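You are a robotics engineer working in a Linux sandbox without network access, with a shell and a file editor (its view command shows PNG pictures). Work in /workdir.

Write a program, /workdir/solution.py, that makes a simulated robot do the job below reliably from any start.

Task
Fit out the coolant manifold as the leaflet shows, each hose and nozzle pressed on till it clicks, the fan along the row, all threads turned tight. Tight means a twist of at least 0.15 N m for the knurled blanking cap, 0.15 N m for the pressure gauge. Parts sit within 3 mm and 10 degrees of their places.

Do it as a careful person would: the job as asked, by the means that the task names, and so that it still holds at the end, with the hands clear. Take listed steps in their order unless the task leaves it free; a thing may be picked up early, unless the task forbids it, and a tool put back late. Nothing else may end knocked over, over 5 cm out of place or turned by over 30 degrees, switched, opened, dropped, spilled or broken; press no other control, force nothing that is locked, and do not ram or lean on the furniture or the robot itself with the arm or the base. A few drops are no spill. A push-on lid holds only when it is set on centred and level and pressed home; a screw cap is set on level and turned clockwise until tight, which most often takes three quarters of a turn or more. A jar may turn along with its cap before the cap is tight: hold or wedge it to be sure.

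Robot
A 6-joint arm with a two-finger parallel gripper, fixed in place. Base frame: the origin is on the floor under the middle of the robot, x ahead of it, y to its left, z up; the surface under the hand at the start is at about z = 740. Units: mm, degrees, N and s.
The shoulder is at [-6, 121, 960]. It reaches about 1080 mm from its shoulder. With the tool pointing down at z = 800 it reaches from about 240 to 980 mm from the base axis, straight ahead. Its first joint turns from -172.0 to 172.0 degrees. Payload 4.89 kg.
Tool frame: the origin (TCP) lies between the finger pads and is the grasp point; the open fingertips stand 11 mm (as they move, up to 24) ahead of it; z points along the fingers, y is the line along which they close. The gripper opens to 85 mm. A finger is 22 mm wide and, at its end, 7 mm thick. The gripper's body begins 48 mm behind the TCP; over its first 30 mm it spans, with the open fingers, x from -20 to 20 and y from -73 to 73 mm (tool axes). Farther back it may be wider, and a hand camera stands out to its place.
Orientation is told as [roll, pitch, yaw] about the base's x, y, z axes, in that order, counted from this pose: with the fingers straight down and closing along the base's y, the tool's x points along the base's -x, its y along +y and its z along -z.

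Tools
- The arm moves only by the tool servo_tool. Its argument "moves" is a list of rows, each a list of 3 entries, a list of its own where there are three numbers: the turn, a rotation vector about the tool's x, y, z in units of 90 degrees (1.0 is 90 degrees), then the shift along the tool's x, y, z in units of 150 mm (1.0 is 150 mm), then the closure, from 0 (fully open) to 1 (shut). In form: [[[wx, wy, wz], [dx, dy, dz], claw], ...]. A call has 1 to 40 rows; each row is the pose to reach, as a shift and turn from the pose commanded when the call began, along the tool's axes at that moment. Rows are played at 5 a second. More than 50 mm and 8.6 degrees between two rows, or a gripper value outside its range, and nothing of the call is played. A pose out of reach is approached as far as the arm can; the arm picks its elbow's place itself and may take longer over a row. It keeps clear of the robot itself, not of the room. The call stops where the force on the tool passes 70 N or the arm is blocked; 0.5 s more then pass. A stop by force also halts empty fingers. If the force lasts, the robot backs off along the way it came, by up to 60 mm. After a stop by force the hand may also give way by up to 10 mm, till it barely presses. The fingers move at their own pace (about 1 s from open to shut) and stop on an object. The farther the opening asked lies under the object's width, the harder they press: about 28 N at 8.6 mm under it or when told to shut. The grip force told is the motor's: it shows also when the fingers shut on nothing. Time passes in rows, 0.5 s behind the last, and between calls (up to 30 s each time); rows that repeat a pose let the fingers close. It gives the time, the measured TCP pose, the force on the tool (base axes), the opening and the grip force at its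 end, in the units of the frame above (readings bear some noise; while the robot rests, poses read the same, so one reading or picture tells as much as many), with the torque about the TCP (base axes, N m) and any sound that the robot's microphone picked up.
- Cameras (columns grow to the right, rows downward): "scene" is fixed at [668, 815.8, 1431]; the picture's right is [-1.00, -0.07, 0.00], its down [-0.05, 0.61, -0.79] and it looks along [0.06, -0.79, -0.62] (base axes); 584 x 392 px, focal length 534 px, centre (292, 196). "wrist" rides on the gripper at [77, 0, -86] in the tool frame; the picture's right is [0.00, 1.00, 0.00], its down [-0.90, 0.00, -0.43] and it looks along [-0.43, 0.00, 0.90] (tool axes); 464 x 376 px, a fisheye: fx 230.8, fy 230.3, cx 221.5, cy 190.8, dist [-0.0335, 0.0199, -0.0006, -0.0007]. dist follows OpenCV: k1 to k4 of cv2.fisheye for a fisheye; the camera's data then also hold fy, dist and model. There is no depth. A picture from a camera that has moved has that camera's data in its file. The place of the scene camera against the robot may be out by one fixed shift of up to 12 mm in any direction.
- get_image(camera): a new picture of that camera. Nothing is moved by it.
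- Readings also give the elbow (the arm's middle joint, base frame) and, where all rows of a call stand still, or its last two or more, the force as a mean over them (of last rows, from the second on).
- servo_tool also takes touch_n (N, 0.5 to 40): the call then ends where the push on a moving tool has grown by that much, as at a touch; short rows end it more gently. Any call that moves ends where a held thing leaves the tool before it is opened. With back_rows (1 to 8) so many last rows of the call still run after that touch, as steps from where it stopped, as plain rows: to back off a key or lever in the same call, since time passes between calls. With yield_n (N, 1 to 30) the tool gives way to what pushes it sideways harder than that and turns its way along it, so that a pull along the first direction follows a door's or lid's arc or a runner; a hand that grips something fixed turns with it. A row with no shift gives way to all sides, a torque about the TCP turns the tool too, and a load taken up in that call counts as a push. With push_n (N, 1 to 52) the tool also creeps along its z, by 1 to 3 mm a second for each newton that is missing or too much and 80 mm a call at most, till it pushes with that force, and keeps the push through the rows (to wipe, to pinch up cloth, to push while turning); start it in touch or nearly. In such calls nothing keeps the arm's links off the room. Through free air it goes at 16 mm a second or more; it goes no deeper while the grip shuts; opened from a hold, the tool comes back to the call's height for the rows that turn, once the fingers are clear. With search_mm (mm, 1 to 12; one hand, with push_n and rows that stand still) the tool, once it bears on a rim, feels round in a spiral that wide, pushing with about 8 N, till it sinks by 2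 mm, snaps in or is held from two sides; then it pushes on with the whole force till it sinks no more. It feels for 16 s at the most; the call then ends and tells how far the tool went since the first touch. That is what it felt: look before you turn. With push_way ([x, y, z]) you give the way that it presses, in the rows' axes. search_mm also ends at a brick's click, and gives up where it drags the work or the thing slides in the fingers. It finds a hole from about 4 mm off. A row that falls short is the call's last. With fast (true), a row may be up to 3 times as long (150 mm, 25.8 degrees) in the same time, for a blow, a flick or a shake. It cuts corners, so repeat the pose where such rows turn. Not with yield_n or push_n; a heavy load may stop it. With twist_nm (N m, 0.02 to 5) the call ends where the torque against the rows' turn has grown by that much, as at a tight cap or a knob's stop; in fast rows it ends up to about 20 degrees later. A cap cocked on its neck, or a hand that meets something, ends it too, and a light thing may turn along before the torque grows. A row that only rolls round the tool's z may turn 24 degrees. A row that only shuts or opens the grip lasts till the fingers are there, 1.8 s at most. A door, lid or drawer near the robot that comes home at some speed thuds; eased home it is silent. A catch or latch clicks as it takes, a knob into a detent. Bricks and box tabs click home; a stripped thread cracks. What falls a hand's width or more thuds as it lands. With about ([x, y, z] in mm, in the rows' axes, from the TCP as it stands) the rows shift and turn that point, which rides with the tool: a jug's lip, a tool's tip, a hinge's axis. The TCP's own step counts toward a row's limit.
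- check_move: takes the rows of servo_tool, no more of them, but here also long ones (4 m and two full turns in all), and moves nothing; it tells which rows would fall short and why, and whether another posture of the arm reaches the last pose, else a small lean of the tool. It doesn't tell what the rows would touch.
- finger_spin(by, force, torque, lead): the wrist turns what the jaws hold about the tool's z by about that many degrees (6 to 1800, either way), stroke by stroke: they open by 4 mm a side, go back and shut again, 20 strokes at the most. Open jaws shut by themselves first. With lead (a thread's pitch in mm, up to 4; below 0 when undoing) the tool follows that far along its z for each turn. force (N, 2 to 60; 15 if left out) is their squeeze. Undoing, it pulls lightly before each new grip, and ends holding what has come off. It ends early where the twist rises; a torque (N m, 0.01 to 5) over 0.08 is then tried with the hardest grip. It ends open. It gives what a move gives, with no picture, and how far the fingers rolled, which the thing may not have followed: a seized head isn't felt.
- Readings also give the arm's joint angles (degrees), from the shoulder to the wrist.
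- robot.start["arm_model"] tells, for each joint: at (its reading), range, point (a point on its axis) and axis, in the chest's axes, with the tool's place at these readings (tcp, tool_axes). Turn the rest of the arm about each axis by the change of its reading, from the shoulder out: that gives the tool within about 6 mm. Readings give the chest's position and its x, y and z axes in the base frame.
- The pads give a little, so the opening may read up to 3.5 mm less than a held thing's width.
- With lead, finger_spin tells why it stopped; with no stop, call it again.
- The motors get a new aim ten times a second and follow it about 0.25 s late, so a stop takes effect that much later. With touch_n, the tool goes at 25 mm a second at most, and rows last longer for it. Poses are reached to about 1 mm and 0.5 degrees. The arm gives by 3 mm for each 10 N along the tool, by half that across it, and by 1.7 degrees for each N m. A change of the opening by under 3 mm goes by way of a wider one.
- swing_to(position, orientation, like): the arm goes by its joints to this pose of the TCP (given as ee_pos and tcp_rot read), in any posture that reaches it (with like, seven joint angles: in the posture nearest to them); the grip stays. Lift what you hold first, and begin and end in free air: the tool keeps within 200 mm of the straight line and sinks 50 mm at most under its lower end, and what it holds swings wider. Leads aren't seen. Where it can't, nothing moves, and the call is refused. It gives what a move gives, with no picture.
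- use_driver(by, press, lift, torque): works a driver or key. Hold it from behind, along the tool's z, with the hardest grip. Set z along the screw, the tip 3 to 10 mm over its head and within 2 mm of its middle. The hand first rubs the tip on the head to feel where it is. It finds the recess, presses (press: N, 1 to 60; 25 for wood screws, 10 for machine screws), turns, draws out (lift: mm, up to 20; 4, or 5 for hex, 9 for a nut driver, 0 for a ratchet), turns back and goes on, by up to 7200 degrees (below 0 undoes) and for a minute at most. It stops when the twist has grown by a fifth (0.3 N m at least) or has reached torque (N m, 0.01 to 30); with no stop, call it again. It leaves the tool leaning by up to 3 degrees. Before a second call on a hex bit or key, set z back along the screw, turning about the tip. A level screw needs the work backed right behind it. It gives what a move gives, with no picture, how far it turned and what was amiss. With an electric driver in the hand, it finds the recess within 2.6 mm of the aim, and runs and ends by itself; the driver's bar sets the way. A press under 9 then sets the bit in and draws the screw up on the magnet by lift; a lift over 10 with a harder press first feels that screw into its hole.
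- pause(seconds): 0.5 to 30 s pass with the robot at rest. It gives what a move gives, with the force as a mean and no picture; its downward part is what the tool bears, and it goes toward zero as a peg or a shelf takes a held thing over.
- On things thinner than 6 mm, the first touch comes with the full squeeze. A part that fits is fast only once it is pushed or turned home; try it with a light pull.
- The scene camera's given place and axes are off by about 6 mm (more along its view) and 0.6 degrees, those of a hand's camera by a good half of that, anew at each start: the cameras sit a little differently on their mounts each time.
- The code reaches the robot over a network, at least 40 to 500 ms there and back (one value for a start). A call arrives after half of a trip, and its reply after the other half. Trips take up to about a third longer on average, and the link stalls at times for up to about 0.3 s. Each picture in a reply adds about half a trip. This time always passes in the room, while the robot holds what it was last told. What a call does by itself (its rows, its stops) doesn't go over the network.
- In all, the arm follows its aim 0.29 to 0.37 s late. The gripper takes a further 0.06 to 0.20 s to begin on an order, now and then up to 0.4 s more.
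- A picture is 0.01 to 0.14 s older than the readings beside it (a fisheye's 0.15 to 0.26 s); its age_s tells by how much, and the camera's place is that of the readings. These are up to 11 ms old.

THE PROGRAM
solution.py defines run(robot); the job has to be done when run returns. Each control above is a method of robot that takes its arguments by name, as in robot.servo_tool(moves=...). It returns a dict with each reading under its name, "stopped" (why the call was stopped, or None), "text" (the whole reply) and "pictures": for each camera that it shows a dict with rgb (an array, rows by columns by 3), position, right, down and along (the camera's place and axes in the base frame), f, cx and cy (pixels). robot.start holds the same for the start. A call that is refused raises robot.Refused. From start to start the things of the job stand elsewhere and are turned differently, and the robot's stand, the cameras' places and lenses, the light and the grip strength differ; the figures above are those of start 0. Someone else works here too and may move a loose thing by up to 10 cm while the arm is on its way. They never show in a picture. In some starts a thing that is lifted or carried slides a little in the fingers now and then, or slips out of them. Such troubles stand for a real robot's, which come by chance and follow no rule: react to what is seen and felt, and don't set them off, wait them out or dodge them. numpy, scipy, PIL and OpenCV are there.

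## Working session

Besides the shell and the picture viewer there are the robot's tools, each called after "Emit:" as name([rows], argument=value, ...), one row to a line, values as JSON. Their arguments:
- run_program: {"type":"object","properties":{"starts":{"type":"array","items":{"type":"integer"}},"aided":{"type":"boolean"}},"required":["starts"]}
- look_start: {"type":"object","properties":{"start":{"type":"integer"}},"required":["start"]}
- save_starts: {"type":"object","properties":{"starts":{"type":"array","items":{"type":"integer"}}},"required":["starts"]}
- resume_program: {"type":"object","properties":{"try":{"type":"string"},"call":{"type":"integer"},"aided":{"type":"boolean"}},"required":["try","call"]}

Start 0 reads:
clock: 0.0
ee_pos: [460.7, 371.7, 1041.1]
tcp_rot: [0.0, 0.0, 0.0]
force: [0.1, -0.4, 0.2]
ft_torque: [0.0, 0.02, -0.01]
gripper_width: 84.9
grip_force: 0.0
joint angles: [28.6, 6.8, 0.0, 97.7, 104.6, 90.0, 28.6]
elbow: [101.2, 30.1, 1381.9]
chest position: [0.1, -0.0, 959.7]
chest axes: [[1.0, 0.0, 0.0], [0.0, 1.0, 0.0], [0.0, 0.0, 1.0]]
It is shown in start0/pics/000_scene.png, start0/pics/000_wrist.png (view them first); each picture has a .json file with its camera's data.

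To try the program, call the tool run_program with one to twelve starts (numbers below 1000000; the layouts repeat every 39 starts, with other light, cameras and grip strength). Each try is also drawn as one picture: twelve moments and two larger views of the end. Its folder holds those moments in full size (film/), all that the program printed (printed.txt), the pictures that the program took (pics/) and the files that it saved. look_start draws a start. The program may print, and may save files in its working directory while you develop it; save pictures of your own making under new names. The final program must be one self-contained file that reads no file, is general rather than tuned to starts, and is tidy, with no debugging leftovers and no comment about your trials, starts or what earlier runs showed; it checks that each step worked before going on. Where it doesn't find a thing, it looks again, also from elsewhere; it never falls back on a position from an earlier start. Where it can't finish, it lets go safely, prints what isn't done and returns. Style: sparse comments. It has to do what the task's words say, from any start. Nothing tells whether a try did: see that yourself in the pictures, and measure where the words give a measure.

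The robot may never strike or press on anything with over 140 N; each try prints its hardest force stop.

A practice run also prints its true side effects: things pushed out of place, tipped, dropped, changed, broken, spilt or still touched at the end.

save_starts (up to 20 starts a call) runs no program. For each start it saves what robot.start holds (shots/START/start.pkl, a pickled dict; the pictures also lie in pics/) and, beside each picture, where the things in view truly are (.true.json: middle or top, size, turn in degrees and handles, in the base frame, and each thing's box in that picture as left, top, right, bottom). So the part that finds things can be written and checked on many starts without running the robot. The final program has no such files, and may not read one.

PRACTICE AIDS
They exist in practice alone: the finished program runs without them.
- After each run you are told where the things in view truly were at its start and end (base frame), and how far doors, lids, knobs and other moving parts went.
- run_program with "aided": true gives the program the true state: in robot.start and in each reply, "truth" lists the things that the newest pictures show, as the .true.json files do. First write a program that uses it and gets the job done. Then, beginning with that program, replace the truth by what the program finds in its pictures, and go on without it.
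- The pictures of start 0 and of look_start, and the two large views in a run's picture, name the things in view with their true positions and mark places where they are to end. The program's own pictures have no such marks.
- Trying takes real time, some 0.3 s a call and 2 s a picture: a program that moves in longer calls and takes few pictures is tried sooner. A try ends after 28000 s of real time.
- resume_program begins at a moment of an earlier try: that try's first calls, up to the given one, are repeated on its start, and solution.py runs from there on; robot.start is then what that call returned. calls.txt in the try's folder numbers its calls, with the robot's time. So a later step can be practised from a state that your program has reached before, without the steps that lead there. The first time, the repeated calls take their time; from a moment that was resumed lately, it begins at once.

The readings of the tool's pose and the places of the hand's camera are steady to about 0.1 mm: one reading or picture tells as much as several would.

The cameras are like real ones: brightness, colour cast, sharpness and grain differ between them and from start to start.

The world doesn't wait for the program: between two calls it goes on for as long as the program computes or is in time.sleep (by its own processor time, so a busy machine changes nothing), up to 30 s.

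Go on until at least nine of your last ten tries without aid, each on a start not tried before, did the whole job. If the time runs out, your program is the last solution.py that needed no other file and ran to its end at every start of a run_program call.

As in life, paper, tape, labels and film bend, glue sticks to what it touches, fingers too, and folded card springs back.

```bash
cd /workdir; ls -laR . | head -50; cat start0/pics/*.json; nproc; free -g
```

```text
.:
total 16
drwxr-xr-x  4 agent agent 4096 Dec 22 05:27 .
drwxr-xr-x 22 root  root  4096 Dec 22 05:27 ..
drwxr-xr-x  2 agent agent 4096 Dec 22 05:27 pics
drwxr-xr-x  3 agent agent 4096 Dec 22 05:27 start0

./pics:
total 8
drwxr-xr-x 2 agent agent 4096 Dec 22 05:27 .
drwxr-xr-x 4 agent agent 4096 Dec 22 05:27 ..

./start0:
total 12
drwxr-xr-x 3 agent agent 4096 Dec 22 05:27 .
drwxr-xr-x 4 agent agent 4096 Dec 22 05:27 ..
drwxr-xr-x 2 agent agent 4096 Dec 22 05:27 pics

./start0/pics:
total 552
drwxr-xr-x 2 agent agent   4096 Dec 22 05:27 .
drwxr-xr-x 3 agent agent   4096 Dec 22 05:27 ..
-rw-r--r-- 1 agent agent    196 Jan  1  1970 000_scene.json
-rw-r--r-- 1 agent agent 335356 Jan  1  1970 000_scene.png
-rw-r--r-- 1 agent agent    272 Jan  1  1970 000_wrist.json
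-rw-r--r-- 1 agent agent 212596 Jan  1  1970 000_wrist.png
{"position": [668.0, 815.8, 1431.0], "right": [-0.9973, -0.0736, 0.0], "down": [-0.0454, 0.6146, -0.7875], "along": [0.058, -0.7854, -0.6163], "f": 534.0, "cx": 292.0, "cy": 196.0, "age_s": 0.039}{"position": [383.2, 372.4, 1126.9], "right": [-0.0001, 1.0, 0.0004], "down": [0.9027, -0.0001, 0.4301], "along": [0.4301, 0.0004, -0.9027], "f": 230.8, "cx": 221.5, "cy": 190.8, "fy": 230.3, "dist": [-0.0335, 0.0199, -0.0006, -0.0007], "model": "fisheye", "age_s": 0.211}2
               total        used        free      shared  buff/cache   available
Mem:               3           0           3           0           0           3
Swap:              0           0           0
```

View /workdir/start0/pics/000_scene.png

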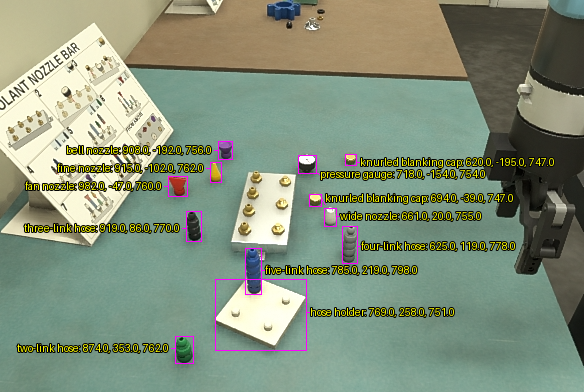

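View /workdir/start0/pics/000_wrist.png

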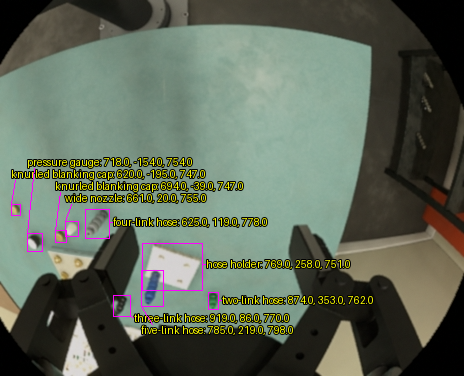

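Emit:
save_starts(starts=[0,1,2,3,4,5,6,7,8,9,10,11,12,13,14,15,16,17,18,19])

```text
shots/0: start.pkl, pics/000_scene.true.json, pics/000_wrist.true.json
shots/1: start.pkl, pics/000_scene.true.json, pics/000_wrist.true.json
shots/2: start.pkl, pics/000_scene.true.json, pics/000_wrist.true.json
shots/3: start.pkl, pics/000_scene.true.json, pics/000_wrist.true.json
shots/4: start.pkl, pics/000_scene.true.json, pics/000_wrist.true.json
shots/5: start.pkl, pics/000_scene.true.json, pics/000_wrist.true.json
shots/6: start.pkl, pics/000_scene.true.json, pics/000_wrist.true.json
shots/7: start.pkl, pics/000_scene.true.json, pics/000_wrist.true.json
shots/8: start.pkl, pics/000_scene.true.json, pics/000_wrist.true.json
shots/9: start.pkl, pics/000_scene.true.json, pics/000_wrist.true.json
shots/10: start.pkl, pics/000_scene.true.json, pics/000_wrist.true.json
shots/11: start.pkl, pics/000_scene.true.json, pics/000_wrist.true.json
shots/12: start.pkl, pics/000_scene.true.json, pics/000_wrist.true.json
shots/13: start.pkl, pics/000_scene.true.json, pics/000_wrist.true.json
shots/14: start.pkl, pics/000_scene.true.json, pics/000_wrist.true.json
shots/15: start.pkl, pics/000_scene.true.json, pics/000_wrist.true.json
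shots/16: start.pkl, pics/000_scene.true.json, pics/000_wrist.true.json
shots/17: start.pkl, pics/000_scene.true.json, pics/000_wrist.true.json
shots/18: start.pkl, pics/000_scene.true.json, pics/000_wrist.true.json
shots/19: start.pkl, pics/000_scene.true.json, pics/000_wrist.true.json
```

Emit:
look_start(start=1)

```text
clock: 0.0
ee_pos: [504.9, -235.4, 1089.2]
tcp_rot: [-0.1, 0.0, 0.0]
force: [0.2, 0.9, 0.2]
ft_torque: [0.01, -0.01, -0.01]
gripper_width: 85.3
grip_force: 0.0
joint angles: [-43.3, -0.4, 0.0, 98.3, 97.9, 90.1, -43.3]
elbow: [62.1, 9.3, 1385.1]
chest position: [0.0, 0.0, 960.0]
chest axes: [[1.0, 0.0, 0.0], [0.0, 1.0, 0.0], [0.0, 0.0, 1.0]]
pictures: runs/002_start1/pics/000_scene.png, runs/002_start1/pics/000_wrist.png
```

```bash
cd /workdir; ls -R shots/0 runs; cat shots/0/pics/*.true.json; python3 -c "
import pickle
d=pickle.load(open('shots/0/start.pkl','rb'))
for k,v in d.items():
    if k!='pictures': print(k,':',v)
print({k:list(v.keys()) for k,v in d['pictures'].items()})
"; python3 --version; pip list 2>/dev/null
```

```text
runs:
002_start1

runs/002_start1:
pics

runs/002_start1/pics:
000_scene.json
000_scene.png
000_wrist.json
000_wrist.png

shots/0:
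pics
start.pkl

shots/0/pics:
000_scene.json
000_scene.png
000_scene.true.json
000_wrist.json
000_wrist.png
000_wrist.true.json
{"time_s": 0.0, "things": [{"name": "three-link hose", "centre": [919.0, 86.0, 770.0], "size": [24.0, 23.0, 60.0], "yaw": -97.0, "tilt": 0, "foot_top_z": [740.0, 800.0], "box": [186, 211, 201, 241]}, {"name": "wide nozzle", "centre": [661.0, 20.0, 755.0], "size": [24.0, 22.0, 31.0], "yaw": -51.0, "tilt": 0, "foot_top_z": [740.0, 771.0], "box": [324, 208, 336, 226]}, {"name": "five-link hose", "centre": [785.0, 219.0, 798.0], "size": [24.0, 23.0, 92.0], "yaw": -112.0, "tilt": 0, "foot_top_z": [752.0, 844.0], "box": [245, 248, 261, 294]}, {"name": "fan nozzle", "centre": [982.0, -47.0, 760.0], "size": [42.0, 22.0, 40.0], "yaw": -7.0, "tilt": 0, "foot_top_z": [740.0, 780.0], "box": [168, 176, 187, 196]}, {"name": "two-link hose", "centre": [874.0, 353.0, 762.0], "size": [24.0, 23.0, 44.0], "yaw": 68.0, "tilt": 0, "foot_top_z": [740.0, 784.0], "box": [175, 336, 193, 363]}, {"name": "fine nozzle", "centre": [915.0, -102.0, 762.0], "size": [24.0, 22.0, 44.0], "yaw": -5.0, "tilt": 0, "foot_top_z": [740.0, 784.0], "box": [210, 162, 221, 182]}, {"name": "four-link hose", "centre": [625.0, 119.0, 778.0], "size": [24.0, 23.0, 76.0], "yaw": -140.0, "tilt": 0, "foot_top_z": [740.0, 816.0], "box": [342, 226, 357, 263]}, {"name": "bell nozzle", "centre": [908.0, -192.0, 756.0], "size": [32.0, 32.0, 33.0], "yaw": -160.0, "tilt": 0, "foot_top_z": [740.0, 773.0], "box": [218, 141, 232, 159]}, {"name": "knurled blanking cap", "centre": [694.0, -39.0, 747.0], "size": [25.0, 25.0, 15.0], "yaw": 149.0, "tilt": 0, "foot_top_z": [740.0, 755.0], "box": [309, 194, 321, 206]}, {"name": "knurled blanking cap", "centre": [620.0, -195.0, 747.0], "size": [25.0, 25.0, 15.0], "yaw":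 155.0, "tilt": 0, "foot_top_z": [740.0, 755.0], "box": [345, 154, 356, 165]}, {"name": "pressure gauge", "centre": [718.0, -154.0, 754.0], "size": [40.0, 40.0, 29.0], "yaw": -107.0, "tilt": 0, "foot_top_z": [740.0, 769.0], "box": [298, 155, 316, 173]}, {"name": "hose holder", "centre": [769.0, 258.0, 751.0], "size": [110.0, 110.0, 22.0], "yaw": -112.0, "tilt": 0, "foot_top_z": [740.0, 762.0], "box": [215, 279, 306, 350]}]}{"time_s": 0.0, "things": [{"name": "three-link hose", "centre": [919.0, 86.0, 770.0], "size": [24.0, 23.0, 60.0], "yaw": -97.0, "tilt": 0, "foot_top_z": [740.0, 800.0], "box": [113, 295, 130, 316]}, {"name": "wide nozzle", "centre": [661.0, 20.0, 755.0], "size": [24.0, 22.0, 31.0], "yaw": -51.0, "tilt": 0, "foot_top_z": [740.0, 771.0], "box": [65, 221, 78, 236]}, {"name": "five-link hose", "centre": [785.0, 219.0, 798.0], "size": [24.0, 23.0, 92.0], "yaw": -112.0, "tilt": 0, "foot_top_z": [752.0, 844.0], "box": [141, 270, 163, 306]}, {"name": "fan nozzle", "centre": [982.0, -47.0, 760.0], "size": [42.0, 22.0, 40.0], "yaw": -7.0, "tilt": 0, "foot_top_z": [740.0, 780.0]}, {"name": "two-link hose", "centre": [874.0, 353.0, 762.0], "size": [24.0, 23.0, 44.0], "yaw": 68.0, "tilt": 0, "foot_top_z": [740.0, 784.0], "box": [208, 292, 218, 309]}, {"name": "fine nozzle", "centre": [915.0, -102.0, 762.0], "size": [24.0, 22.0, 44.0], "yaw": -5.0, "tilt": 0, "foot_top_z": [740.0, 784.0]}, {"name": "four-link hose", "centre": [625.0, 119.0, 778.0], "size": [24.0, 23.0, 76.0], "yaw": -140.0, "tilt": 0, "foot_top_z": [740.0, 816.0], "box": [85, 209, 109, 238]}, {"name": "bell nozzle", "centre": [908.0, -192.0, 756.0], "size": [32.0, 32.0, 33.0], "yaw": -160.0, "tilt": 0, "foot_top_z": [740.0, 773.0]}, {"name": "knurled blanking cap", "centre": [694.0, -39.0, 747.0],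 "size": [25.0, 25.0, 15.0], "yaw": 149.0, "tilt": 0, "foot_top_z": [740.0, 755.0], "box": [55, 230, 66, 242]}, {"name": "knurled blanking cap", "centre": [620.0, -195.0, 747.0], "size": [25.0, 25.0, 15.0], "yaw": 155.0, "tilt": 0, "foot_top_z": [740.0, 755.0], "box": [11, 204, 20, 215]}, {"name": "pressure gauge", "centre": [718.0, -154.0, 754.0], "size": [40.0, 40.0, 29.0], "yaw": -107.0, "tilt": 0, "foot_top_z": [740.0, 769.0], "box": [27, 233, 42, 251]}, {"name": "hose holder", "centre": [769.0, 258.0, 751.0], "size": [110.0, 110.0, 22.0], "yaw": -112.0, "tilt": 0, "foot_top_z": [740.0, 762.0], "box": [142, 243, 202, 290]}]}stopped : None
text : clock: 0.0
ee_pos: [460.7, 371.7, 1041.1]
tcp_rot: [0.0, 0.0, 0.0]
force: [0.1, -0.4, 0.2]
ft_torque: [0.0, 0.02, -0.01]
gripper_width: 84.9
grip_force: 0.0
joint angles: [28.6, 6.8, 0.0, 97.7, 104.6, 90.0, 28.6]
elbow: [101.2, 30.1, 1381.9]
chest position: [0.1, -0.0, 959.7]
chest axes: [[1.0, 0.0, 0.0], [0.0, 1.0, 0.0], [0.0, 0.0, 1.0]]
clock : 0.0
ee_pos : [460.7, 371.7, 1041.1]
tcp_rot : [0.0, 0.0, 0.0]
force : [0.1, -0.4, 0.2]
ft_torque : [0.0, 0.02, -0.01]
gripper_width : 84.9
grip_force : 0.0
joint angles : [28.6, 6.8, 0.0, 97.7, 104.6, 90.0, 28.6]
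elbow : [101.2, 30.1, 1381.9]
chest position : [0.1, -0.0, 959.7]
chest axes : [[1.0, 0.0, 0.0], [0.0, 1.0, 0.0], [0.0, 0.0, 1.0]]
arm_model : {'at': [28.64, 6.84, 0.0, 97.74, 104.55, 89.98, 28.63], 'range': [[-170.0, 170.0], [-95.0, 112.0], [0.0, 0.0], [2.0, 164.0], [-66.0, 273.0], [-170.0, 170.0], [-175.0, 175.0]], 'point': [[60.0, 0.0, 0.0], [-6.1, 121.1, 0.0], [-6.1, 121.1, 0.0], [101.0, 30.4, 422.0], [434.0, 212.2, 323.3], [373.1, 323.7, 323.3], [460.8, 371.7, 223.3]], 'axis': [[0.0, 0.0, 1.0], [-0.4793, 0.8776, 0.0], [0.0, 0.0, 0.0], [-0.4793, 0.8776, 0.0], [0.4793, -0.8776, 0.0], [-0.8776, -0.4793, 0.0004], [-0.0006, 0.0002, -1.0]], 'slides': [False, False, False, False, False, False, False], 'tcp': [460.7, 371.7, 81.2], 'tool_axes': [[-1.0, -0.0002, 0.0006], [-0.0002, 1.0, 0.0002], [-0.0006, 0.0002, -1.0]]}
{'scene': ['position', 'right', 'down', 'along', 'f', 'cx', 'cy', 'age_s', 'rgb'], 'wrist': ['position', 'right', 'down', 'along', 'f', 'cx', 'cy', 'fy', 'dist', 'model', 'age_s', 'rgb']}
Python 3.13.15
```

View /workdir/runs/002_start1/pics/000_scene.png

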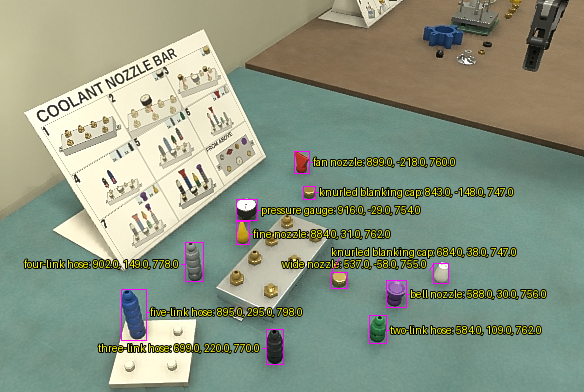

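```bash
cd /workdir; mkdir -p viz; cat > mont.py <<'E'
import pickle,sys,numpy as np,cv2
def mont(ims,cols,path,scale=1):
    ims=[cv2.resize(i,None,fx=scale,fy=scale,interpolation=cv2.INTER_CUBIC) if scale!=1 else i for i in ims]
    h=max(i.shape[0] for i in ims);w=max(i.shape[1] for i in ims)
    rows=(len(ims)+cols-1)//cols
    M=np.zeros((rows*h,cols*w,3),np.uint8)
    for k,i in enumerate(ims):
        M[k//cols*h:k//cols*h+i.shape[0],k%cols*w:k%cols*w+i.shape[1]]=i
    cv2.imwrite(path,M[...,::-1])
if __name__=='__main__':
    for g in range(0,20,6):
        ims=[]
        for s in range(g,min(20,g+6)):
            d=pickle.load(open(f'shots/{s}/start.pkl','rb'))
            im=np.ascontiguousarray(np.array(d['pictures']['scene']['rgb'],np.uint8))
            cv2.putText(im,str(s),(5,20),0,0.7,(255,0,0),2)
            ims.append(im)
        mont(ims,3,f'viz/sc{g}.png')
E
python3 mont.py; python3 -c "
import cv2,scipy,numpy,PIL;print(cv2.__version__,scipy.__version__,numpy.__version__)"; python3 -c "import torch" ; python3 -c "import sklearn"; python3 -c "import matplotlib"; which gcc g++ cc
```

```text
4.12.0 1.16.1 2.3.5Traceback (most recent call last):
  File "<string>", line 1, in <module>
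    import torch
ModuleNotFoundError: No module named 'torch'
Traceback (most recent call last):
  File "<string>", line 1, in <module>
    import sklearn
ModuleNotFoundError: No module named 'sklearn'
Traceback (most recent call last):
  File "<string>", line 1, in <module>
    import matplotlib
ModuleNotFoundError: No module named 'matplotlib'
which: no gcc in (/usr/local/sbin:/usr/local/bin:/usr/sbin:/usr/bin:/sbin:/bin)
which: no g++ in (/usr/local/sbin:/usr/local/bin:/usr/sbin:/usr/bin:/sbin:/bin)
which: no cc in (/usr/local/sbin:/usr/local/bin:/usr/sbin:/usr/bin:/sbin:/bin)
```

View /workdir/viz/sc0.png

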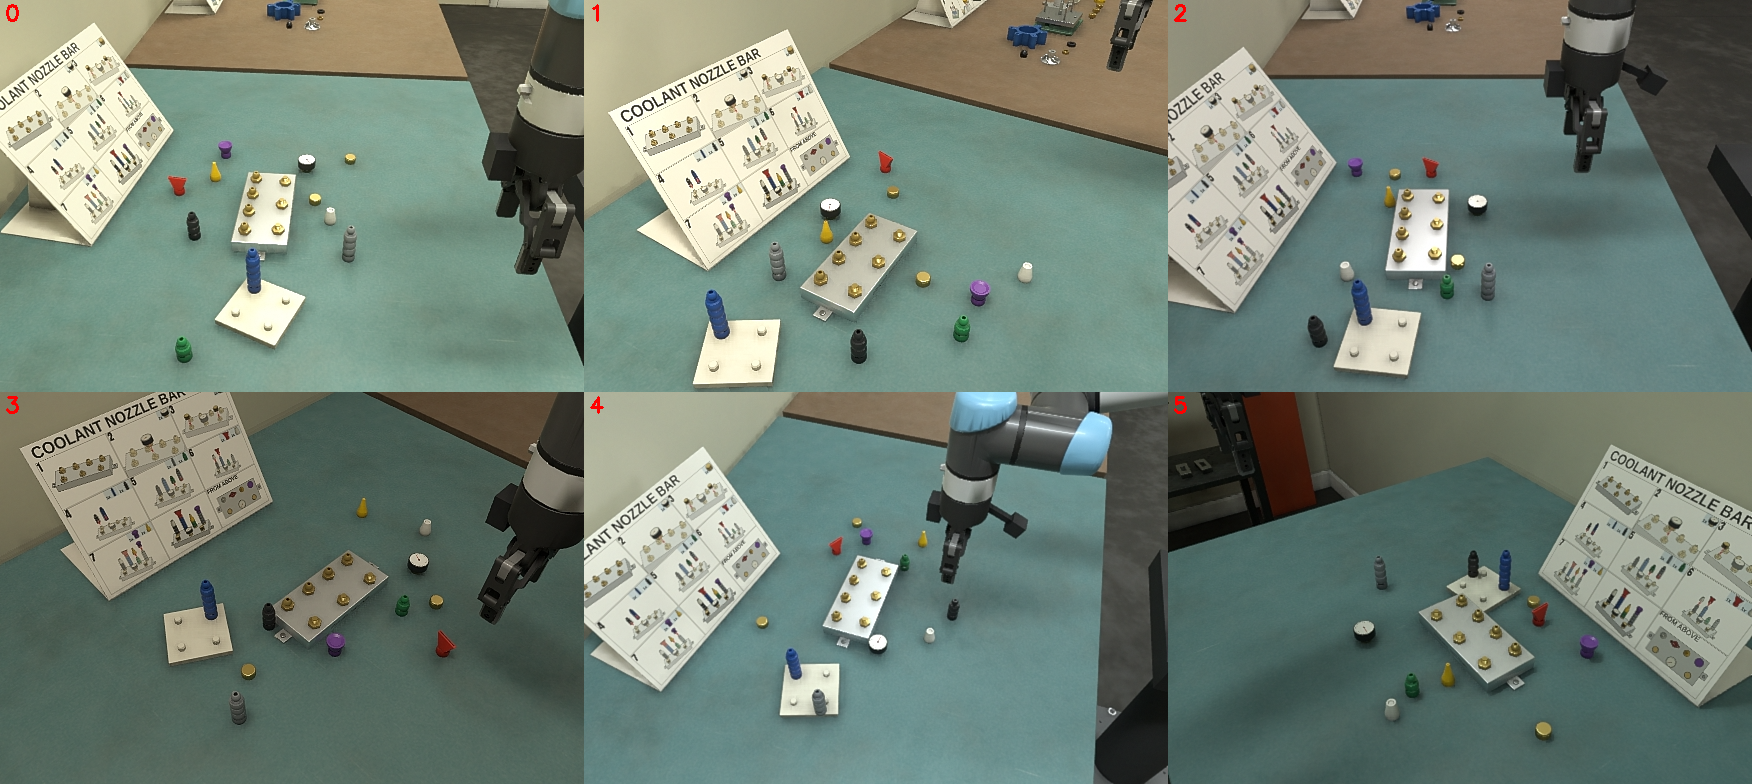

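View /workdir/viz/sc6.png

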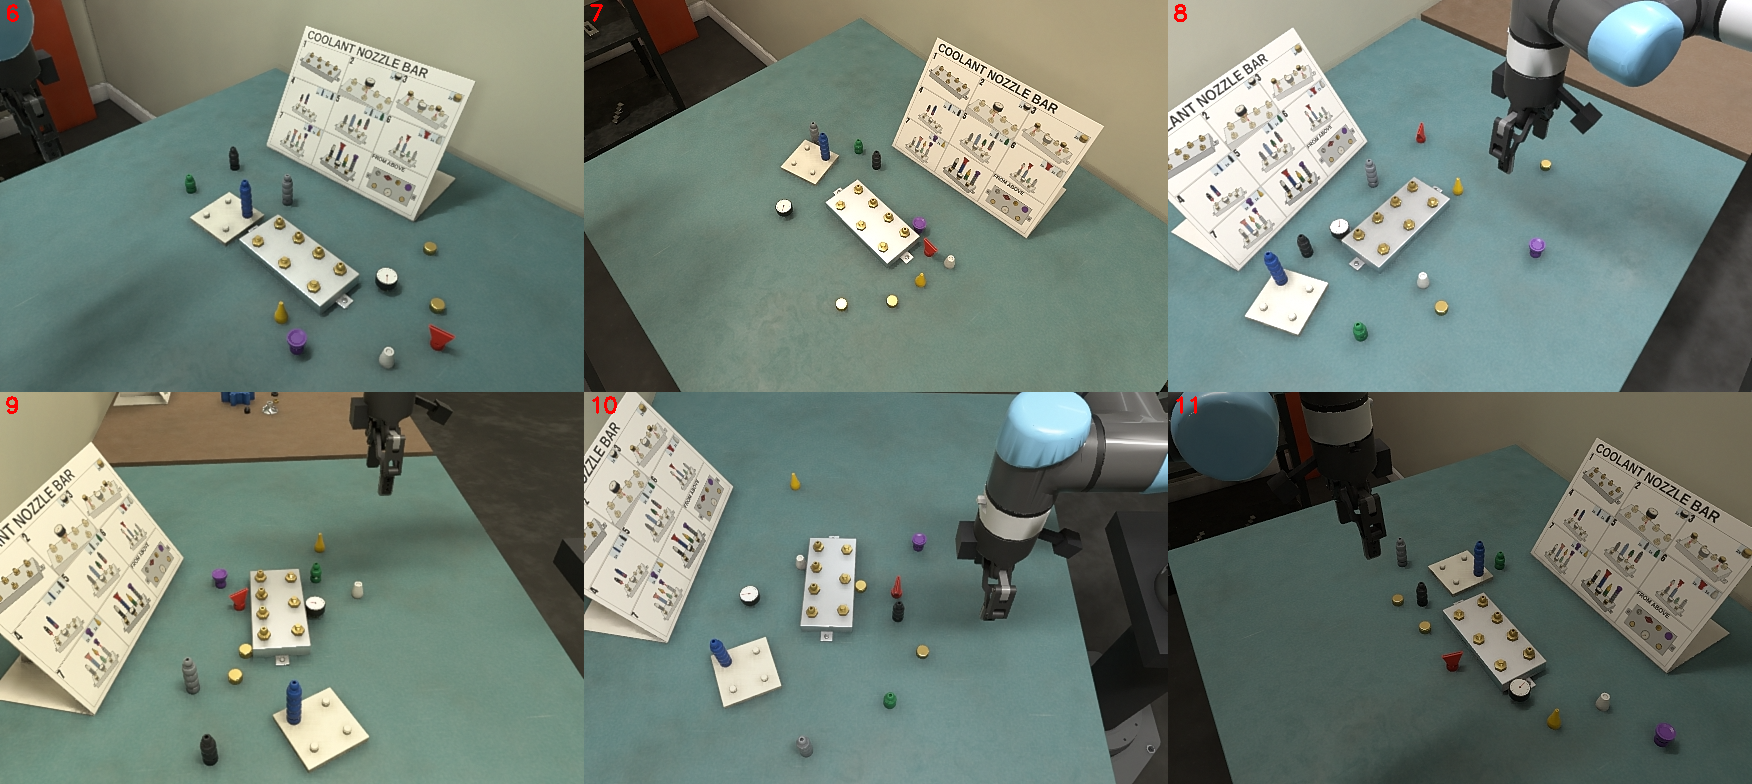

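Emit:
save_starts(starts=[20,21,22,23,24,25,26,27,28,29,30,31,32,33,34,35,36,37,38,39])

```text
shots/20: start.pkl, pics/000_scene.true.json, pics/000_wrist.true.json
shots/21: start.pkl, pics/000_scene.true.json, pics/000_wrist.true.json
shots/22: start.pkl, pics/000_scene.true.json, pics/000_wrist.true.json
shots/23: start.pkl, pics/000_scene.true.json, pics/000_wrist.true.json
shots/24: start.pkl, pics/000_scene.true.json, pics/000_wrist.true.json
shots/25: start.pkl, pics/000_scene.true.json, pics/000_wrist.true.json
shots/26: start.pkl, pics/000_scene.true.json, pics/000_wrist.true.json
shots/27: start.pkl, pics/000_scene.true.json, pics/000_wrist.true.json
shots/28: start.pkl, pics/000_scene.true.json, pics/000_wrist.true.json
shots/29: start.pkl, pics/000_scene.true.json, pics/000_wrist.true.json
shots/30: start.pkl, pics/000_scene.true.json, pics/000_wrist.true.json
shots/31: start.pkl, pics/000_scene.true.json, pics/000_wrist.true.json
shots/32: start.pkl, pics/000_scene.true.json, pics/000_wrist.true.json
shots/33: start.pkl, pics/000_scene.true.json, pics/000_wrist.true.json
shots/34: start.pkl, pics/000_scene.true.json, pics/000_wrist.true.json
shots/35: start.pkl, pics/000_scene.true.json, pics/000_wrist.true.json
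shots/36: start.pkl, pics/000_scene.true.json, pics/000_wrist.true.json
shots/37: start.pkl, pics/000_scene.true.json, pics/000_wrist.true.json
shots/38: start.pkl, pics/000_scene.true.json, pics/000_wrist.true.json
shots/39: start.pkl, pics/000_scene.true.json, pics/000_wrist.true.json
```

```bash
cd /workdir; python3 - <<'E'
import pickle,json,numpy as np,cv2
from mont import mont
for g in (12,21,30):
    ims=[]
    for s in range(g,g+9):
        d=pickle.load(open(f'shots/{s}/start.pkl','rb'))
        im=np.ascontiguousarray(np.array(d['pictures']['scene']['rgb'],np.uint8))
        cv2.putText(im,str(s),(5,20),0,0.7,(255,0,0),2)
        ims.append(im)
    mont(ims,3,f'viz/sc{g}.png')
for s in range(40):
    d=pickle.load(open(f'shots/{s}/start.pkl','rb'))
    T=json.load(open(f'shots/{s}/pics/000_scene.true.json'))['things']
    p=d['pictures']
    print(s,d['ee_pos'],d['tcp_rot'],d['chest position'],'n',len(T),'f',p['scene']['f'],p['scene']['rgb'].shape,p['scene']['position'],p['wrist']['f'],p['wrist']['rgb'].shape,p['wrist'].get('model'))
    print('    ',' '.join(f"{t['name'].split()[0][:5]}({t['centre'][0]:.0f},{t['centre'][1]:.0f},{t['foot_top_z'][0]:.0f}{',T%d'%t['tilt'] if t['tilt'] else ''})" for t in sorted(T,key=lambda t:t['name'])))
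E
```

```text
0 [460.7, 371.7, 1041.1] [0.0, 0.0, 0.0] [0.1, -0.0, 959.7] n 12 f 534.0 (392, 584, 3) [ 668.   815.8 1431. ] 230.8 (376, 464, 3) fisheye
     bell(908,-192,740) fan(982,-47,740) fine(915,-102,740) five-(785,219,752) four-(625,119,740) hose(769,258,740) knurl(694,-39,740) knurl(620,-195,740) press(718,-154,740) three(919,86,740) two-l(874,353,740) wide(661,20,740)
1 [504.9, -235.4, 1089.2] [-0.1, 0.0, 0.0] [0.0, 0.0, 960.0] n 11 f 538.5 (392, 584, 3) [ 440.1  629.1 1417.7] 230.8 (376, 464, 3) fisheye
     bell(588,30,740) fan(899,-218,740) fine(884,31,740) five-(895,295,752) four-(902,149,740) knurl(843,-148,740) knurl(684,38,740) press(916,-29,740) three(699,220,740) two-l(584,109,740) wide(537,-58,740)
2 [549.5, 109.0, 1014.7] [0.0, 0.0, 0.0] [0.0, -0.1, 959.6] n 12 f 498.1 (392, 584, 3) [ 710.5  688.4 1404. ] 230.8 (376, 464, 3) fisheye
     bell(944,-184,740) fan(780,-180,740) fine(859,-82,740) five-(863,212,752) four-(667,153,740) hose(836,245,740) knurl(859,-173,740) knurl(718,84,740) press(681,-58,740) three(929,244,740) two-l(735,150,740) wide(911,113,740)
3 [542.3, 141.6, 1038.0] [0.1, 0.0, 0.0] [0.0, 0.0, 959.9] n 11 f 519.0 (392, 584, 3) [ 427.   602.6 1504. ] 230.8 (376, 464, 3) fisheye
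     bell(755,188,740) fan(622,55,740) fine(960,-124,740) five-(960,297,752) four-(774,391,740) knurl(825,326,740) knurl(694,-26,740) press(773,-73,740) three(876,232,740) two-l(728,34,740) wide(827,-176,740)
4 [598.0, 173.3, 1011.8] [0.0, 0.0, 0.0] [0.1, 0.1, 959.8] n 12 f 477.5 (392, 584, 3) [ 545.2  732.6 1594.3] 230.8 (376, 464, 3) fisheye
     bell(844,-72,740) fan(903,-14,740) fine(707,-110,740) five-(849,340,752) four-(773,394,752) hose(810,358,740) knurl(975,243,740) knurl(888,-124,740) press(716,223,740) three(586,89,740) two-l(728,-18,740) wide(620,163,740)
5 [518.6, 200.4, 1090.1] [0.0, 0.0, 0.0] [0.0, -0.1, 960.1] n 11 f 511.8 (392, 584, 3) [ 367.3 -595.  1404.5] 230.8 (376, 464, 3) fisheye
     bell(941,-180,740) fan(926,-67,740) fine(699,-92,740) five-(931,46,752) four-(732,209,740) knurl(954,-20,740) knurl(760,-263,740) press(632,85,740) three(905,120,752) two-l(637,-77,740) wide(587,-98,740)
6 [498.7, 310.3, 1039.2] [0.0, 0.0, 0.0] [-0.1, -0.1, 960.1] n 12 f 482.3 (392, 584, 3) [ 351.5 -396.2 1445.7] 230.8 (376, 464, 3) fisheye
     bell(665,-69,740) fan(836,-222,740) fine(686,-9,740) five-(802,222,752) four-(899,203,740) hose(770,250,740) knurl(897,-180,740) knurl(1002,-94,740) press(872,-88,740) three(893,380,740) two-l(770,382,740) wide(752,-184,740)
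7 [361.1, 429.5, 1064.3] [0.0, 0.0, 0.0] [0.1, 0.0, 959.9] n 11 f 432.7 (392, 584, 3) [ 423.9 -442.  1645.4] 230.8 (376, 464, 3) fisheye
     bell(863,-126,740) fan(838,-185,740) fine(770,-223,740) five-(832,187,752) four-(850,254,740) knurl(692,-215,740) knurl(608,-148,740) press(657,126,740) three(917,82,740) two-l(917,153,740) wide(850,-237,740)
8 [605.9, -46.9, 1066.0] [0.0, 0.0, 0.0] [0.1, 0.0, 960.2] n 11 f 487.5 (392, 584, 3) [ 364.3  426.  1560.4] 230.8 (376, 464, 3) fisheye
     bell(576,-109,740) fan(975,-218,740) fine(801,-142,740) five-(919,249,752) four-(965,-42,740) knurl(687,-327,740) knurl(647,104,740) press(918,99,740) three(937,174,740) two-l(727,231,740) wide(708,84,740)
9 [621.6, -96.1, 1036.5] [0.0, 0.0, 0.0] [0.0, 0.0, 959.9] n 12 f 505.6 (392, 584, 3) [ 823.4  623.8 1424.3] 230.8 (376, 464, 3) fisheye
     bell(904,-188,740) fan(865,-117,740) fine(681,-296,740) five-(781,162,752) four-(945,80,740) hose(741,177,740) knurl(873,65,740) knurl(855,8,740) press(717,-87,740) three(911,214,740) two-l(703,-190,740) wide(624,-134,740)
10 [540.0, 149.8, 1057.3] [0.1, 0.0, 0.0] [0.2, 0.1, 960.1] n 11 f 499.8 (392, 584, 3) [ 692.2  515.7 1633.2] 230.8 (376, 464, 3) fisheye
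     bell(600,-147,740) fan(649,-23,740) fine(894,-322,740) five-(978,144,752) four-(810,305,740) knurl(599,112,740) knurl(725,-36,740) press(952,0,740) three(647,33,740) two-l(663,215,740) wide(857,-90,740)
11 [560.3, 28.4, 1099.8] [0.0, -0.1, 0.0] [0.1, -0.1, 959.9] n 11 f 504.2 (392, 584, 3) [ 400.7 -509.8 1519.6] 230.8 (376, 464, 3) fisheye
     bell(916,-322,740) fan(691,-2,740) fine(780,-201,740) five-(873,188,752) four-(744,320,740) knurl(678,210,740) knurl(691,109,740) press(761,-123,740) three(723,181,740) two-l(935,193,740) wide(878,-218,740)
12 [456.8, -116.9, 1023.4] [0.0, 0.0, 0.0] [-0.0, 0.1, 960.0] n 11 f 538.5 (392, 584, 3) [ 475.8  682.2 1910.2] 230.8 (376, 464, 3) fisheye
     bell(594,-249,740) fan(781,-369,740) fine(919,62,740) five-(876,214,752) four-(746,330,740) knurl(808,-208,740) knurl(902,-63,740) press(710,110,740) three(859,106,740) two-l(611,121,740) wide(700,37,740)
13 [602.2, -33.8, 1050.3] [0.0, 0.0, 0.0] [-0.1, 0.1, 959.9] n 11 f 522.7 (392, 584, 3) [ 669.5  615.2 1537.7] 230.8 (376, 464, 3) fisheye
     bell(707,-205,740) fan(666,-55,740) fine(952,147,740) five-(859,364,752) four-(865,220,740) knurl(659,112,740) knurl(859,-57,740) press(673,311,740) three(854,56,740) two-l(611,163,740) wide(712,156,740)
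14 [441.1, 250.1, 1071.5] [0.0, 0.0, 0.0] [-0.1, -0.0, 959.8] n 11 f 538.5 (392, 584, 3) [  94.6 -715.9 1714.9] 230.8 (376, 464, 3) fisheye
     bell(889,-245,740) fan(620,-309,740) fine(966,-50,740) five-(909,122,752) four-(955,-128,740) knurl(973,-223,740) knurl(783,133,740) press(727,-183,740) three(754,65,740) two-l(933,58,740) wide(727,-25,740)
15 [370.9, 223.6, 1085.9] [0.0, -0.1, 0.0] [0.2, -0.1, 960.0] n 11 f 538.5 (392, 584, 3) [ 253.9 -382.  1611.2] 230.8 (376, 464, 3) fisheye
     bell(643,-188,740) fan(944,-114,740) fine(654,-56,740) five-(830,77,752) four-(833,238,740) knurl(855,-63,740) knurl(921,-1,740) press(875,-270,740) three(900,134,740) two-l(856,2,740) wide(818,-354,740)
16 [521.2, -170.7, 1057.2] [0.0, 0.0, 0.0] [-0.1, -0.1, 959.7] n 11 f 525.2 (392, 584, 3) [ 597.   661.1 1441.7] 230.8 (376, 464, 3) fisheye
     bell(627,-55,740) fan(808,-242,740) fine(920,-62,740) five-(833,92,752) four-(772,243,740) knurl(911,0,740) knurl(735,-232,740) press(630,41,740) three(660,164,740) two-l(897,129,740) wide(554,-153,740)
17 [380.1, 378.3, 1012.6] [0.0, 0.0, 0.0] [0.0, 0.1, 960.0] n 11 f 497.2 (392, 584, 3) [ 727.2 -696.1 1460.4] 230.8 (376, 464, 3) fisheye
     bell(727,-90,740) fan(920,-83,740) fine(956,-159,740) five-(913,235,752) four-(737,264,740) knurl(776,51,740) knurl(901,-229,740) press(626,-118,740) three(673,-17,740) two-l(954,-29,740) wide(1004,-31,740)
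18 [540.3, -52.7, 1090.0] [0.0, 0.0, 0.0] [0.2, -0.1, 960.0] n 11 f 394.8 (392, 584, 3) [ 483.8 -443.1 1623.4] 230.8 (376, 464, 3) fisheye
     bell(882,-79,740) fan(809,-257,740) fine(937,-88,740) five-(804,254,752) four-(731,192,740) knurl(673,-235,740) knurl(649,-144,740) press(968,256,740) three(855,-17,740) two-l(635,60,740) wide(711,-16,740)
19 [540.8, 351.0, 1091.2] [0.0, -0.1, 0.0] [0.1, 0.0, 960.1] n 11 f 530.3 (392, 584, 3) [ 373.6 -477.6 1576.4] 230.8 (376, 464, 3) fisheye
     bell(846,-355,740) fan(929,-291,740) fine(620,-196,740) five-(875,89,752) four-(688,-78,740) knurl(639,-15,740) knurl(615,119,740) press(935,-19,740) three(764,238,740) two-l(851,30,740) wide(714,-125,740)
20 [368.9, -259.7, 1037.5] [0.0, 0.0, 0.0] [-0.0, -0.1, 959.9] n 11 f 508.5 (392, 584, 3) [ 194.  -730.4 1502.5] 230.8 (376, 464, 3) fisheye
     bell(764,-458,740) fan(921,-366,740) fine(756,-354,740) five-(845,-27,752) four-(870,-142,740) knurl(509,-108,740) knurl(1004,-456,740) press(716,-206,740) three(864,129,740) two-l(908,-237,740) wide(700,-109,740)
21 [495.0, 352.0, 1099.6] [0.0, 0.0, 0.0] [0.2, 0.2, 960.1] n 11 f 416.5 (392, 584, 3) [ 645.5 -581.8 1549.7] 230.8 (376, 464, 3) fisheye
     bell(939,18,740) fan(705,-96,740) fine(940,-319,740) five-(932,241,752) four-(884,370,737,T91) knurl(941,177,740) knurl(858,-232,740) press(632,-101,740) three(666,26,740) two-l(719,23,740) wide(1009,48,740)
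22 [614.6, 163.2, 1093.2] [0.0, 0.0, 0.0] [-0.1, 0.1, 960.1] n 11 f 538.5 (392, 584, 3) [ 223.  -622.6 1852.1] 230.8 (376, 464, 3) fisheye
     bell(875,-126,740) fan(980,-398,740) fine(678,-60,740) five-(960,4,752) four-(696,113,740) knurl(713,33,740) knurl(751,-328,740) press(813,-355,740) three(894,199,740) two-l(906,-200,740) wide(627,-213,740)
23 [286.2, 324.9, 1020.0] [0.0, 0.0, 0.0] [-0.0, 0.1, 959.9] n 11 f 538.5 (392, 584, 3) [ 299.7 -637.2 1501.1] 230.8 (376, 464, 3) fisheye
     bell(744,-172,740) fan(1051,-82,740) fine(793,-29,740) five-(922,145,752) four-(1041,195,740) knurl(770,94,740) knurl(710,-95,740) press(942,-255,740) three(765,158,740) two-l(719,48,740) wide(961,-146,740)
24 [558.0, -53.6, 1051.9] [0.0, 0.0, 0.0] [0.1, 0.0, 960.1] n 11 f 470.2 (392, 584, 3) [ 736.5  678.2 1365.7] 230.8 (376, 464, 3) fisheye
     bell(854,-306,740) fan(710,-195,740) fine(687,-349,740) five-(857,104,752) four-(925,34,740) knurl(861,-212,740) knurl(607,-32,740) press(953,-58,740) three(581,-52,740) two-l(731,205,740) wide(591,-105,740)
25 [388.4, -244.3, 1079.1] [0.0, 0.0, 0.0] [0.1, 0.0, 960.0] n 11 f 518.1 (392, 584, 3) [ 674.3  576.6 1664.9] 230.8 (376, 464, 3) fisheye
     bell(945,-102,740) fan(969,-8,740) fine(924,50,740) five-(921,315,752) four-(744,81,740) knurl(755,-153,740) knurl(812,-118,740) press(713,151,740) three(975,128,740) two-l(643,66,740) wide(741,-37,740)
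26 [364.1, 370.9, 1086.9] [0.0, 0.0, 0.0] [-0.1, 0.2, 960.0] n 11 f 454.7 (392, 584, 3) [ 536.3 -722.3 1520.1] 230.8 (376, 464, 3) fisheye
     bell(865,-304,740) fan(563,-61,740) fine(805,-306,740) five-(921,170,752) four-(794,275,740) knurl(852,-175,740) knurl(697,-332,740) press(757,-233,740) three(895,3,740) two-l(597,77,740) wide(885,87,740)
27 [522.8, -156.1, 1001.6] [0.0, 0.0, 0.0] [0.0, 0.0, 960.1] n 11 f 538.5 (392, 584, 3) [ 495.5  575.2 1472.7] 230.8 (376, 464, 3) fisheye
     bell(834,-172,740) fan(717,-371,740) fine(745,-116,740) five-(864,267,752) four-(861,72,740) knurl(612,73,740) knurl(813,-267,740) press(680,140,740) three(878,142,740) two-l(607,132,740) wide(688,-229,740)
28 [523.9, -272.6, 1012.3] [0.0, 0.0, 0.0] [-0.1, -0.1, 960.1] n 11 f 538.5 (392, 584, 3) [ 429.8 1019.  1555.5] 230.8 (376, 464, 3) fisheye
     bell(614,-103,740) fan(665,-21,740) fine(677,-173,740) five-(842,265,752) four-(908,227,740) knurl(843,-170,740) knurl(712,-30,740) press(884,93,740) three(833,195,736,T92) two-l(674,178,740) wide(793,-283,740)
29 [475.5, -204.7, 1003.6] [-0.1, 0.0, 0.0] [-0.0, 0.1, 960.0] n 11 f 508.3 (392, 584, 3) [ 591.7  504.7 1502.7] 230.8 (376, 464, 3) fisheye
     bell(755,-81,740) fan(957,-127,740) fine(687,-181,740) five-(766,164,752) four-(768,63,740) knurl(738,-199,740) knurl(694,-71,740) press(947,23,740) three(911,260,740) two-l(708,86,734,T93) wide(884,-410,740)
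30 [391.3, -464.0, 1081.1] [0.0, 0.0, 0.0] [0.0, -0.2, 960.0] n 11 f 459.4 (392, 584, 3) [ 438.9 -720.1 1575.5] 230.8 (376, 464, 3) fisheye
     bell(676,-249,740) fan(741,-500,740) fine(857,-469,740) five-(918,-9,752) four-(704,-91,740) knurl(651,-316,740) knurl(941,-479,740) press(590,-155,740) three(873,-253,740) two-l(750,-63,740) wide(798,-477,740)
31 [322.7, 290.0, 1083.7] [0.0, 0.0, 0.0] [-0.0, -0.2, 960.0] n 11 f 533.4 (392, 584, 3) [ 556.1 -631.4 1621.4] 230.8 (376, 464, 3) fisheye
     bell(941,-163,740) fan(562,-138,740) fine(778,-251,740) five-(828,71,752) four-(853,27,740) knurl(861,-237,740) knurl(673,-19,740) press(930,42,740) three(706,180,740) two-l(947,-25,740) wide(783,-330,740)
32 [460.2, 289.1, 1062.9] [0.0, 0.0, 0.0] [0.1, -0.0, 959.9] n 12 f 506.9 (392, 584, 3) [ 218.  -312.5 1616.4] 230.8 (376, 464, 3) fisheye
     bell(665,-54,740) fan(897,-385,740) fine(856,-62,740) five-(725,174,752) four-(893,79,740) hose(698,207,740) knurl(878,-297,740) knurl(668,-177,740) press(560,-26,740) three(605,80,740) two-l(679,4,740) wide(635,-231,740)
33 [599.9, 123.8, 1042.0] [0.0, 0.0, 0.0] [-0.0, -0.1, 960.0] n 12 f 503.3 (392, 584, 3) [ 439.5 -594.2 1377.3] 230.8 (376, 464, 3) fisheye
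     bell(813,-216,740) fan(991,-221,740) fine(856,-159,740) five-(855,143,752) four-(647,148,740) hose(847,184,740) knurl(644,124,740) knurl(643,-82,740) press(882,29,740) three(674,26,740) two-l(836,294,740) wide(967,-144,740)
34 [415.4, -147.3, 1052.9] [0.0, 0.0, 0.0] [0.1, 0.1, 960.1] n 11 f 538.5 (392, 584, 3) [ 362.6  835.2 1668.8] 230.8 (376, 464, 3) fisheye
     bell(645,-305,740) fan(905,56,740) fine(983,-112,740) five-(890,205,752) four-(793,326,740) knurl(745,121,740) knurl(752,-55,740) press(747,254,740) three(964,259,740) two-l(917,154,740) wide(773,28,740)
35 [518.7, 211.7, 1028.1] [0.0, 0.0, 0.0] [-0.0, 0.1, 960.0] n 12 f 509.6 (392, 584, 3) [ 800.4 -696.7 1425.2] 230.8 (376, 464, 3) fisheye
     bell(933,-181,740) fan(657,-122,740) fine(751,-144,740) five-(894,202,752) four-(968,50,740) hose(862,229,740) knurl(664,123,740) knurl(732,77,740) press(960,239,740) three(801,323,740) two-l(909,137,740) wide(720,-83,740)
36 [478.5, -320.1, 1023.3] [0.0, 0.0, 0.0] [0.1, -0.1, 960.0] n 11 f 538.5 (392, 584, 3) [ 458.7  932.7 1534.1] 230.8 (376, 464, 3) fisheye
     bell(1019,-44,740) fan(732,-241,740) fine(866,-220,740) five-(917,131,752) four-(709,7,740) knurl(900,-346,740) knurl(819,-212,740) press(1080,-116,740) three(775,81,740) two-l(785,-103,740) wide(925,-409,740)
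37 [475.1, 420.6, 996.2] [0.0, 0.0, 0.0] [-0.0, 0.1, 959.9] n 12 f 486.0 (392, 584, 3) [ 675.4 -480.5 1393.4] 230.8 (376, 464, 3) fisheye
     bell(855,-15,740) fan(609,93,740) fine(897,75,740) five-(762,295,752) four-(892,418,740) hose(720,299,740) knurl(853,298,740) knurl(930,247,740) press(863,364,740) three(829,247,740) two-l(838,423,740) wide(726,-37,740)
38 [499.7, -257.1, 1089.0] [0.0, 0.0, 0.0] [-0.2, -0.0, 960.0] n 11 f 465.0 (392, 584, 3) [ 493.9 -680.9 1325.4] 230.8 (376, 464, 3) fisheye
     bell(786,-221,740) fan(888,29,740) fine(912,-295,740) five-(839,296,752) four-(885,111,740) knurl(943,91,740) knurl(710,-21,740) press(601,61,740) three(655,191,740) two-l(830,-65,740) wide(711,-264,740)
39 [383.9, 392.9, 1078.0] [0.0, 0.0, 0.0] [-0.2, -0.1, 959.9] n 11 f 532.3 (392, 584, 3) [ 186.  -415.9 1476.8] 230.8 (376, 464, 3) fisheye
     bell(908,-192,740) fan(982,-47,740) fine(915,-102,740) five-(785,219,752) four-(625,119,740) knurl(694,-39,740) knurl(620,-195,740) press(718,-154,740) three(919,86,740) two-l(874,353,740) wide(661,20,740)
```

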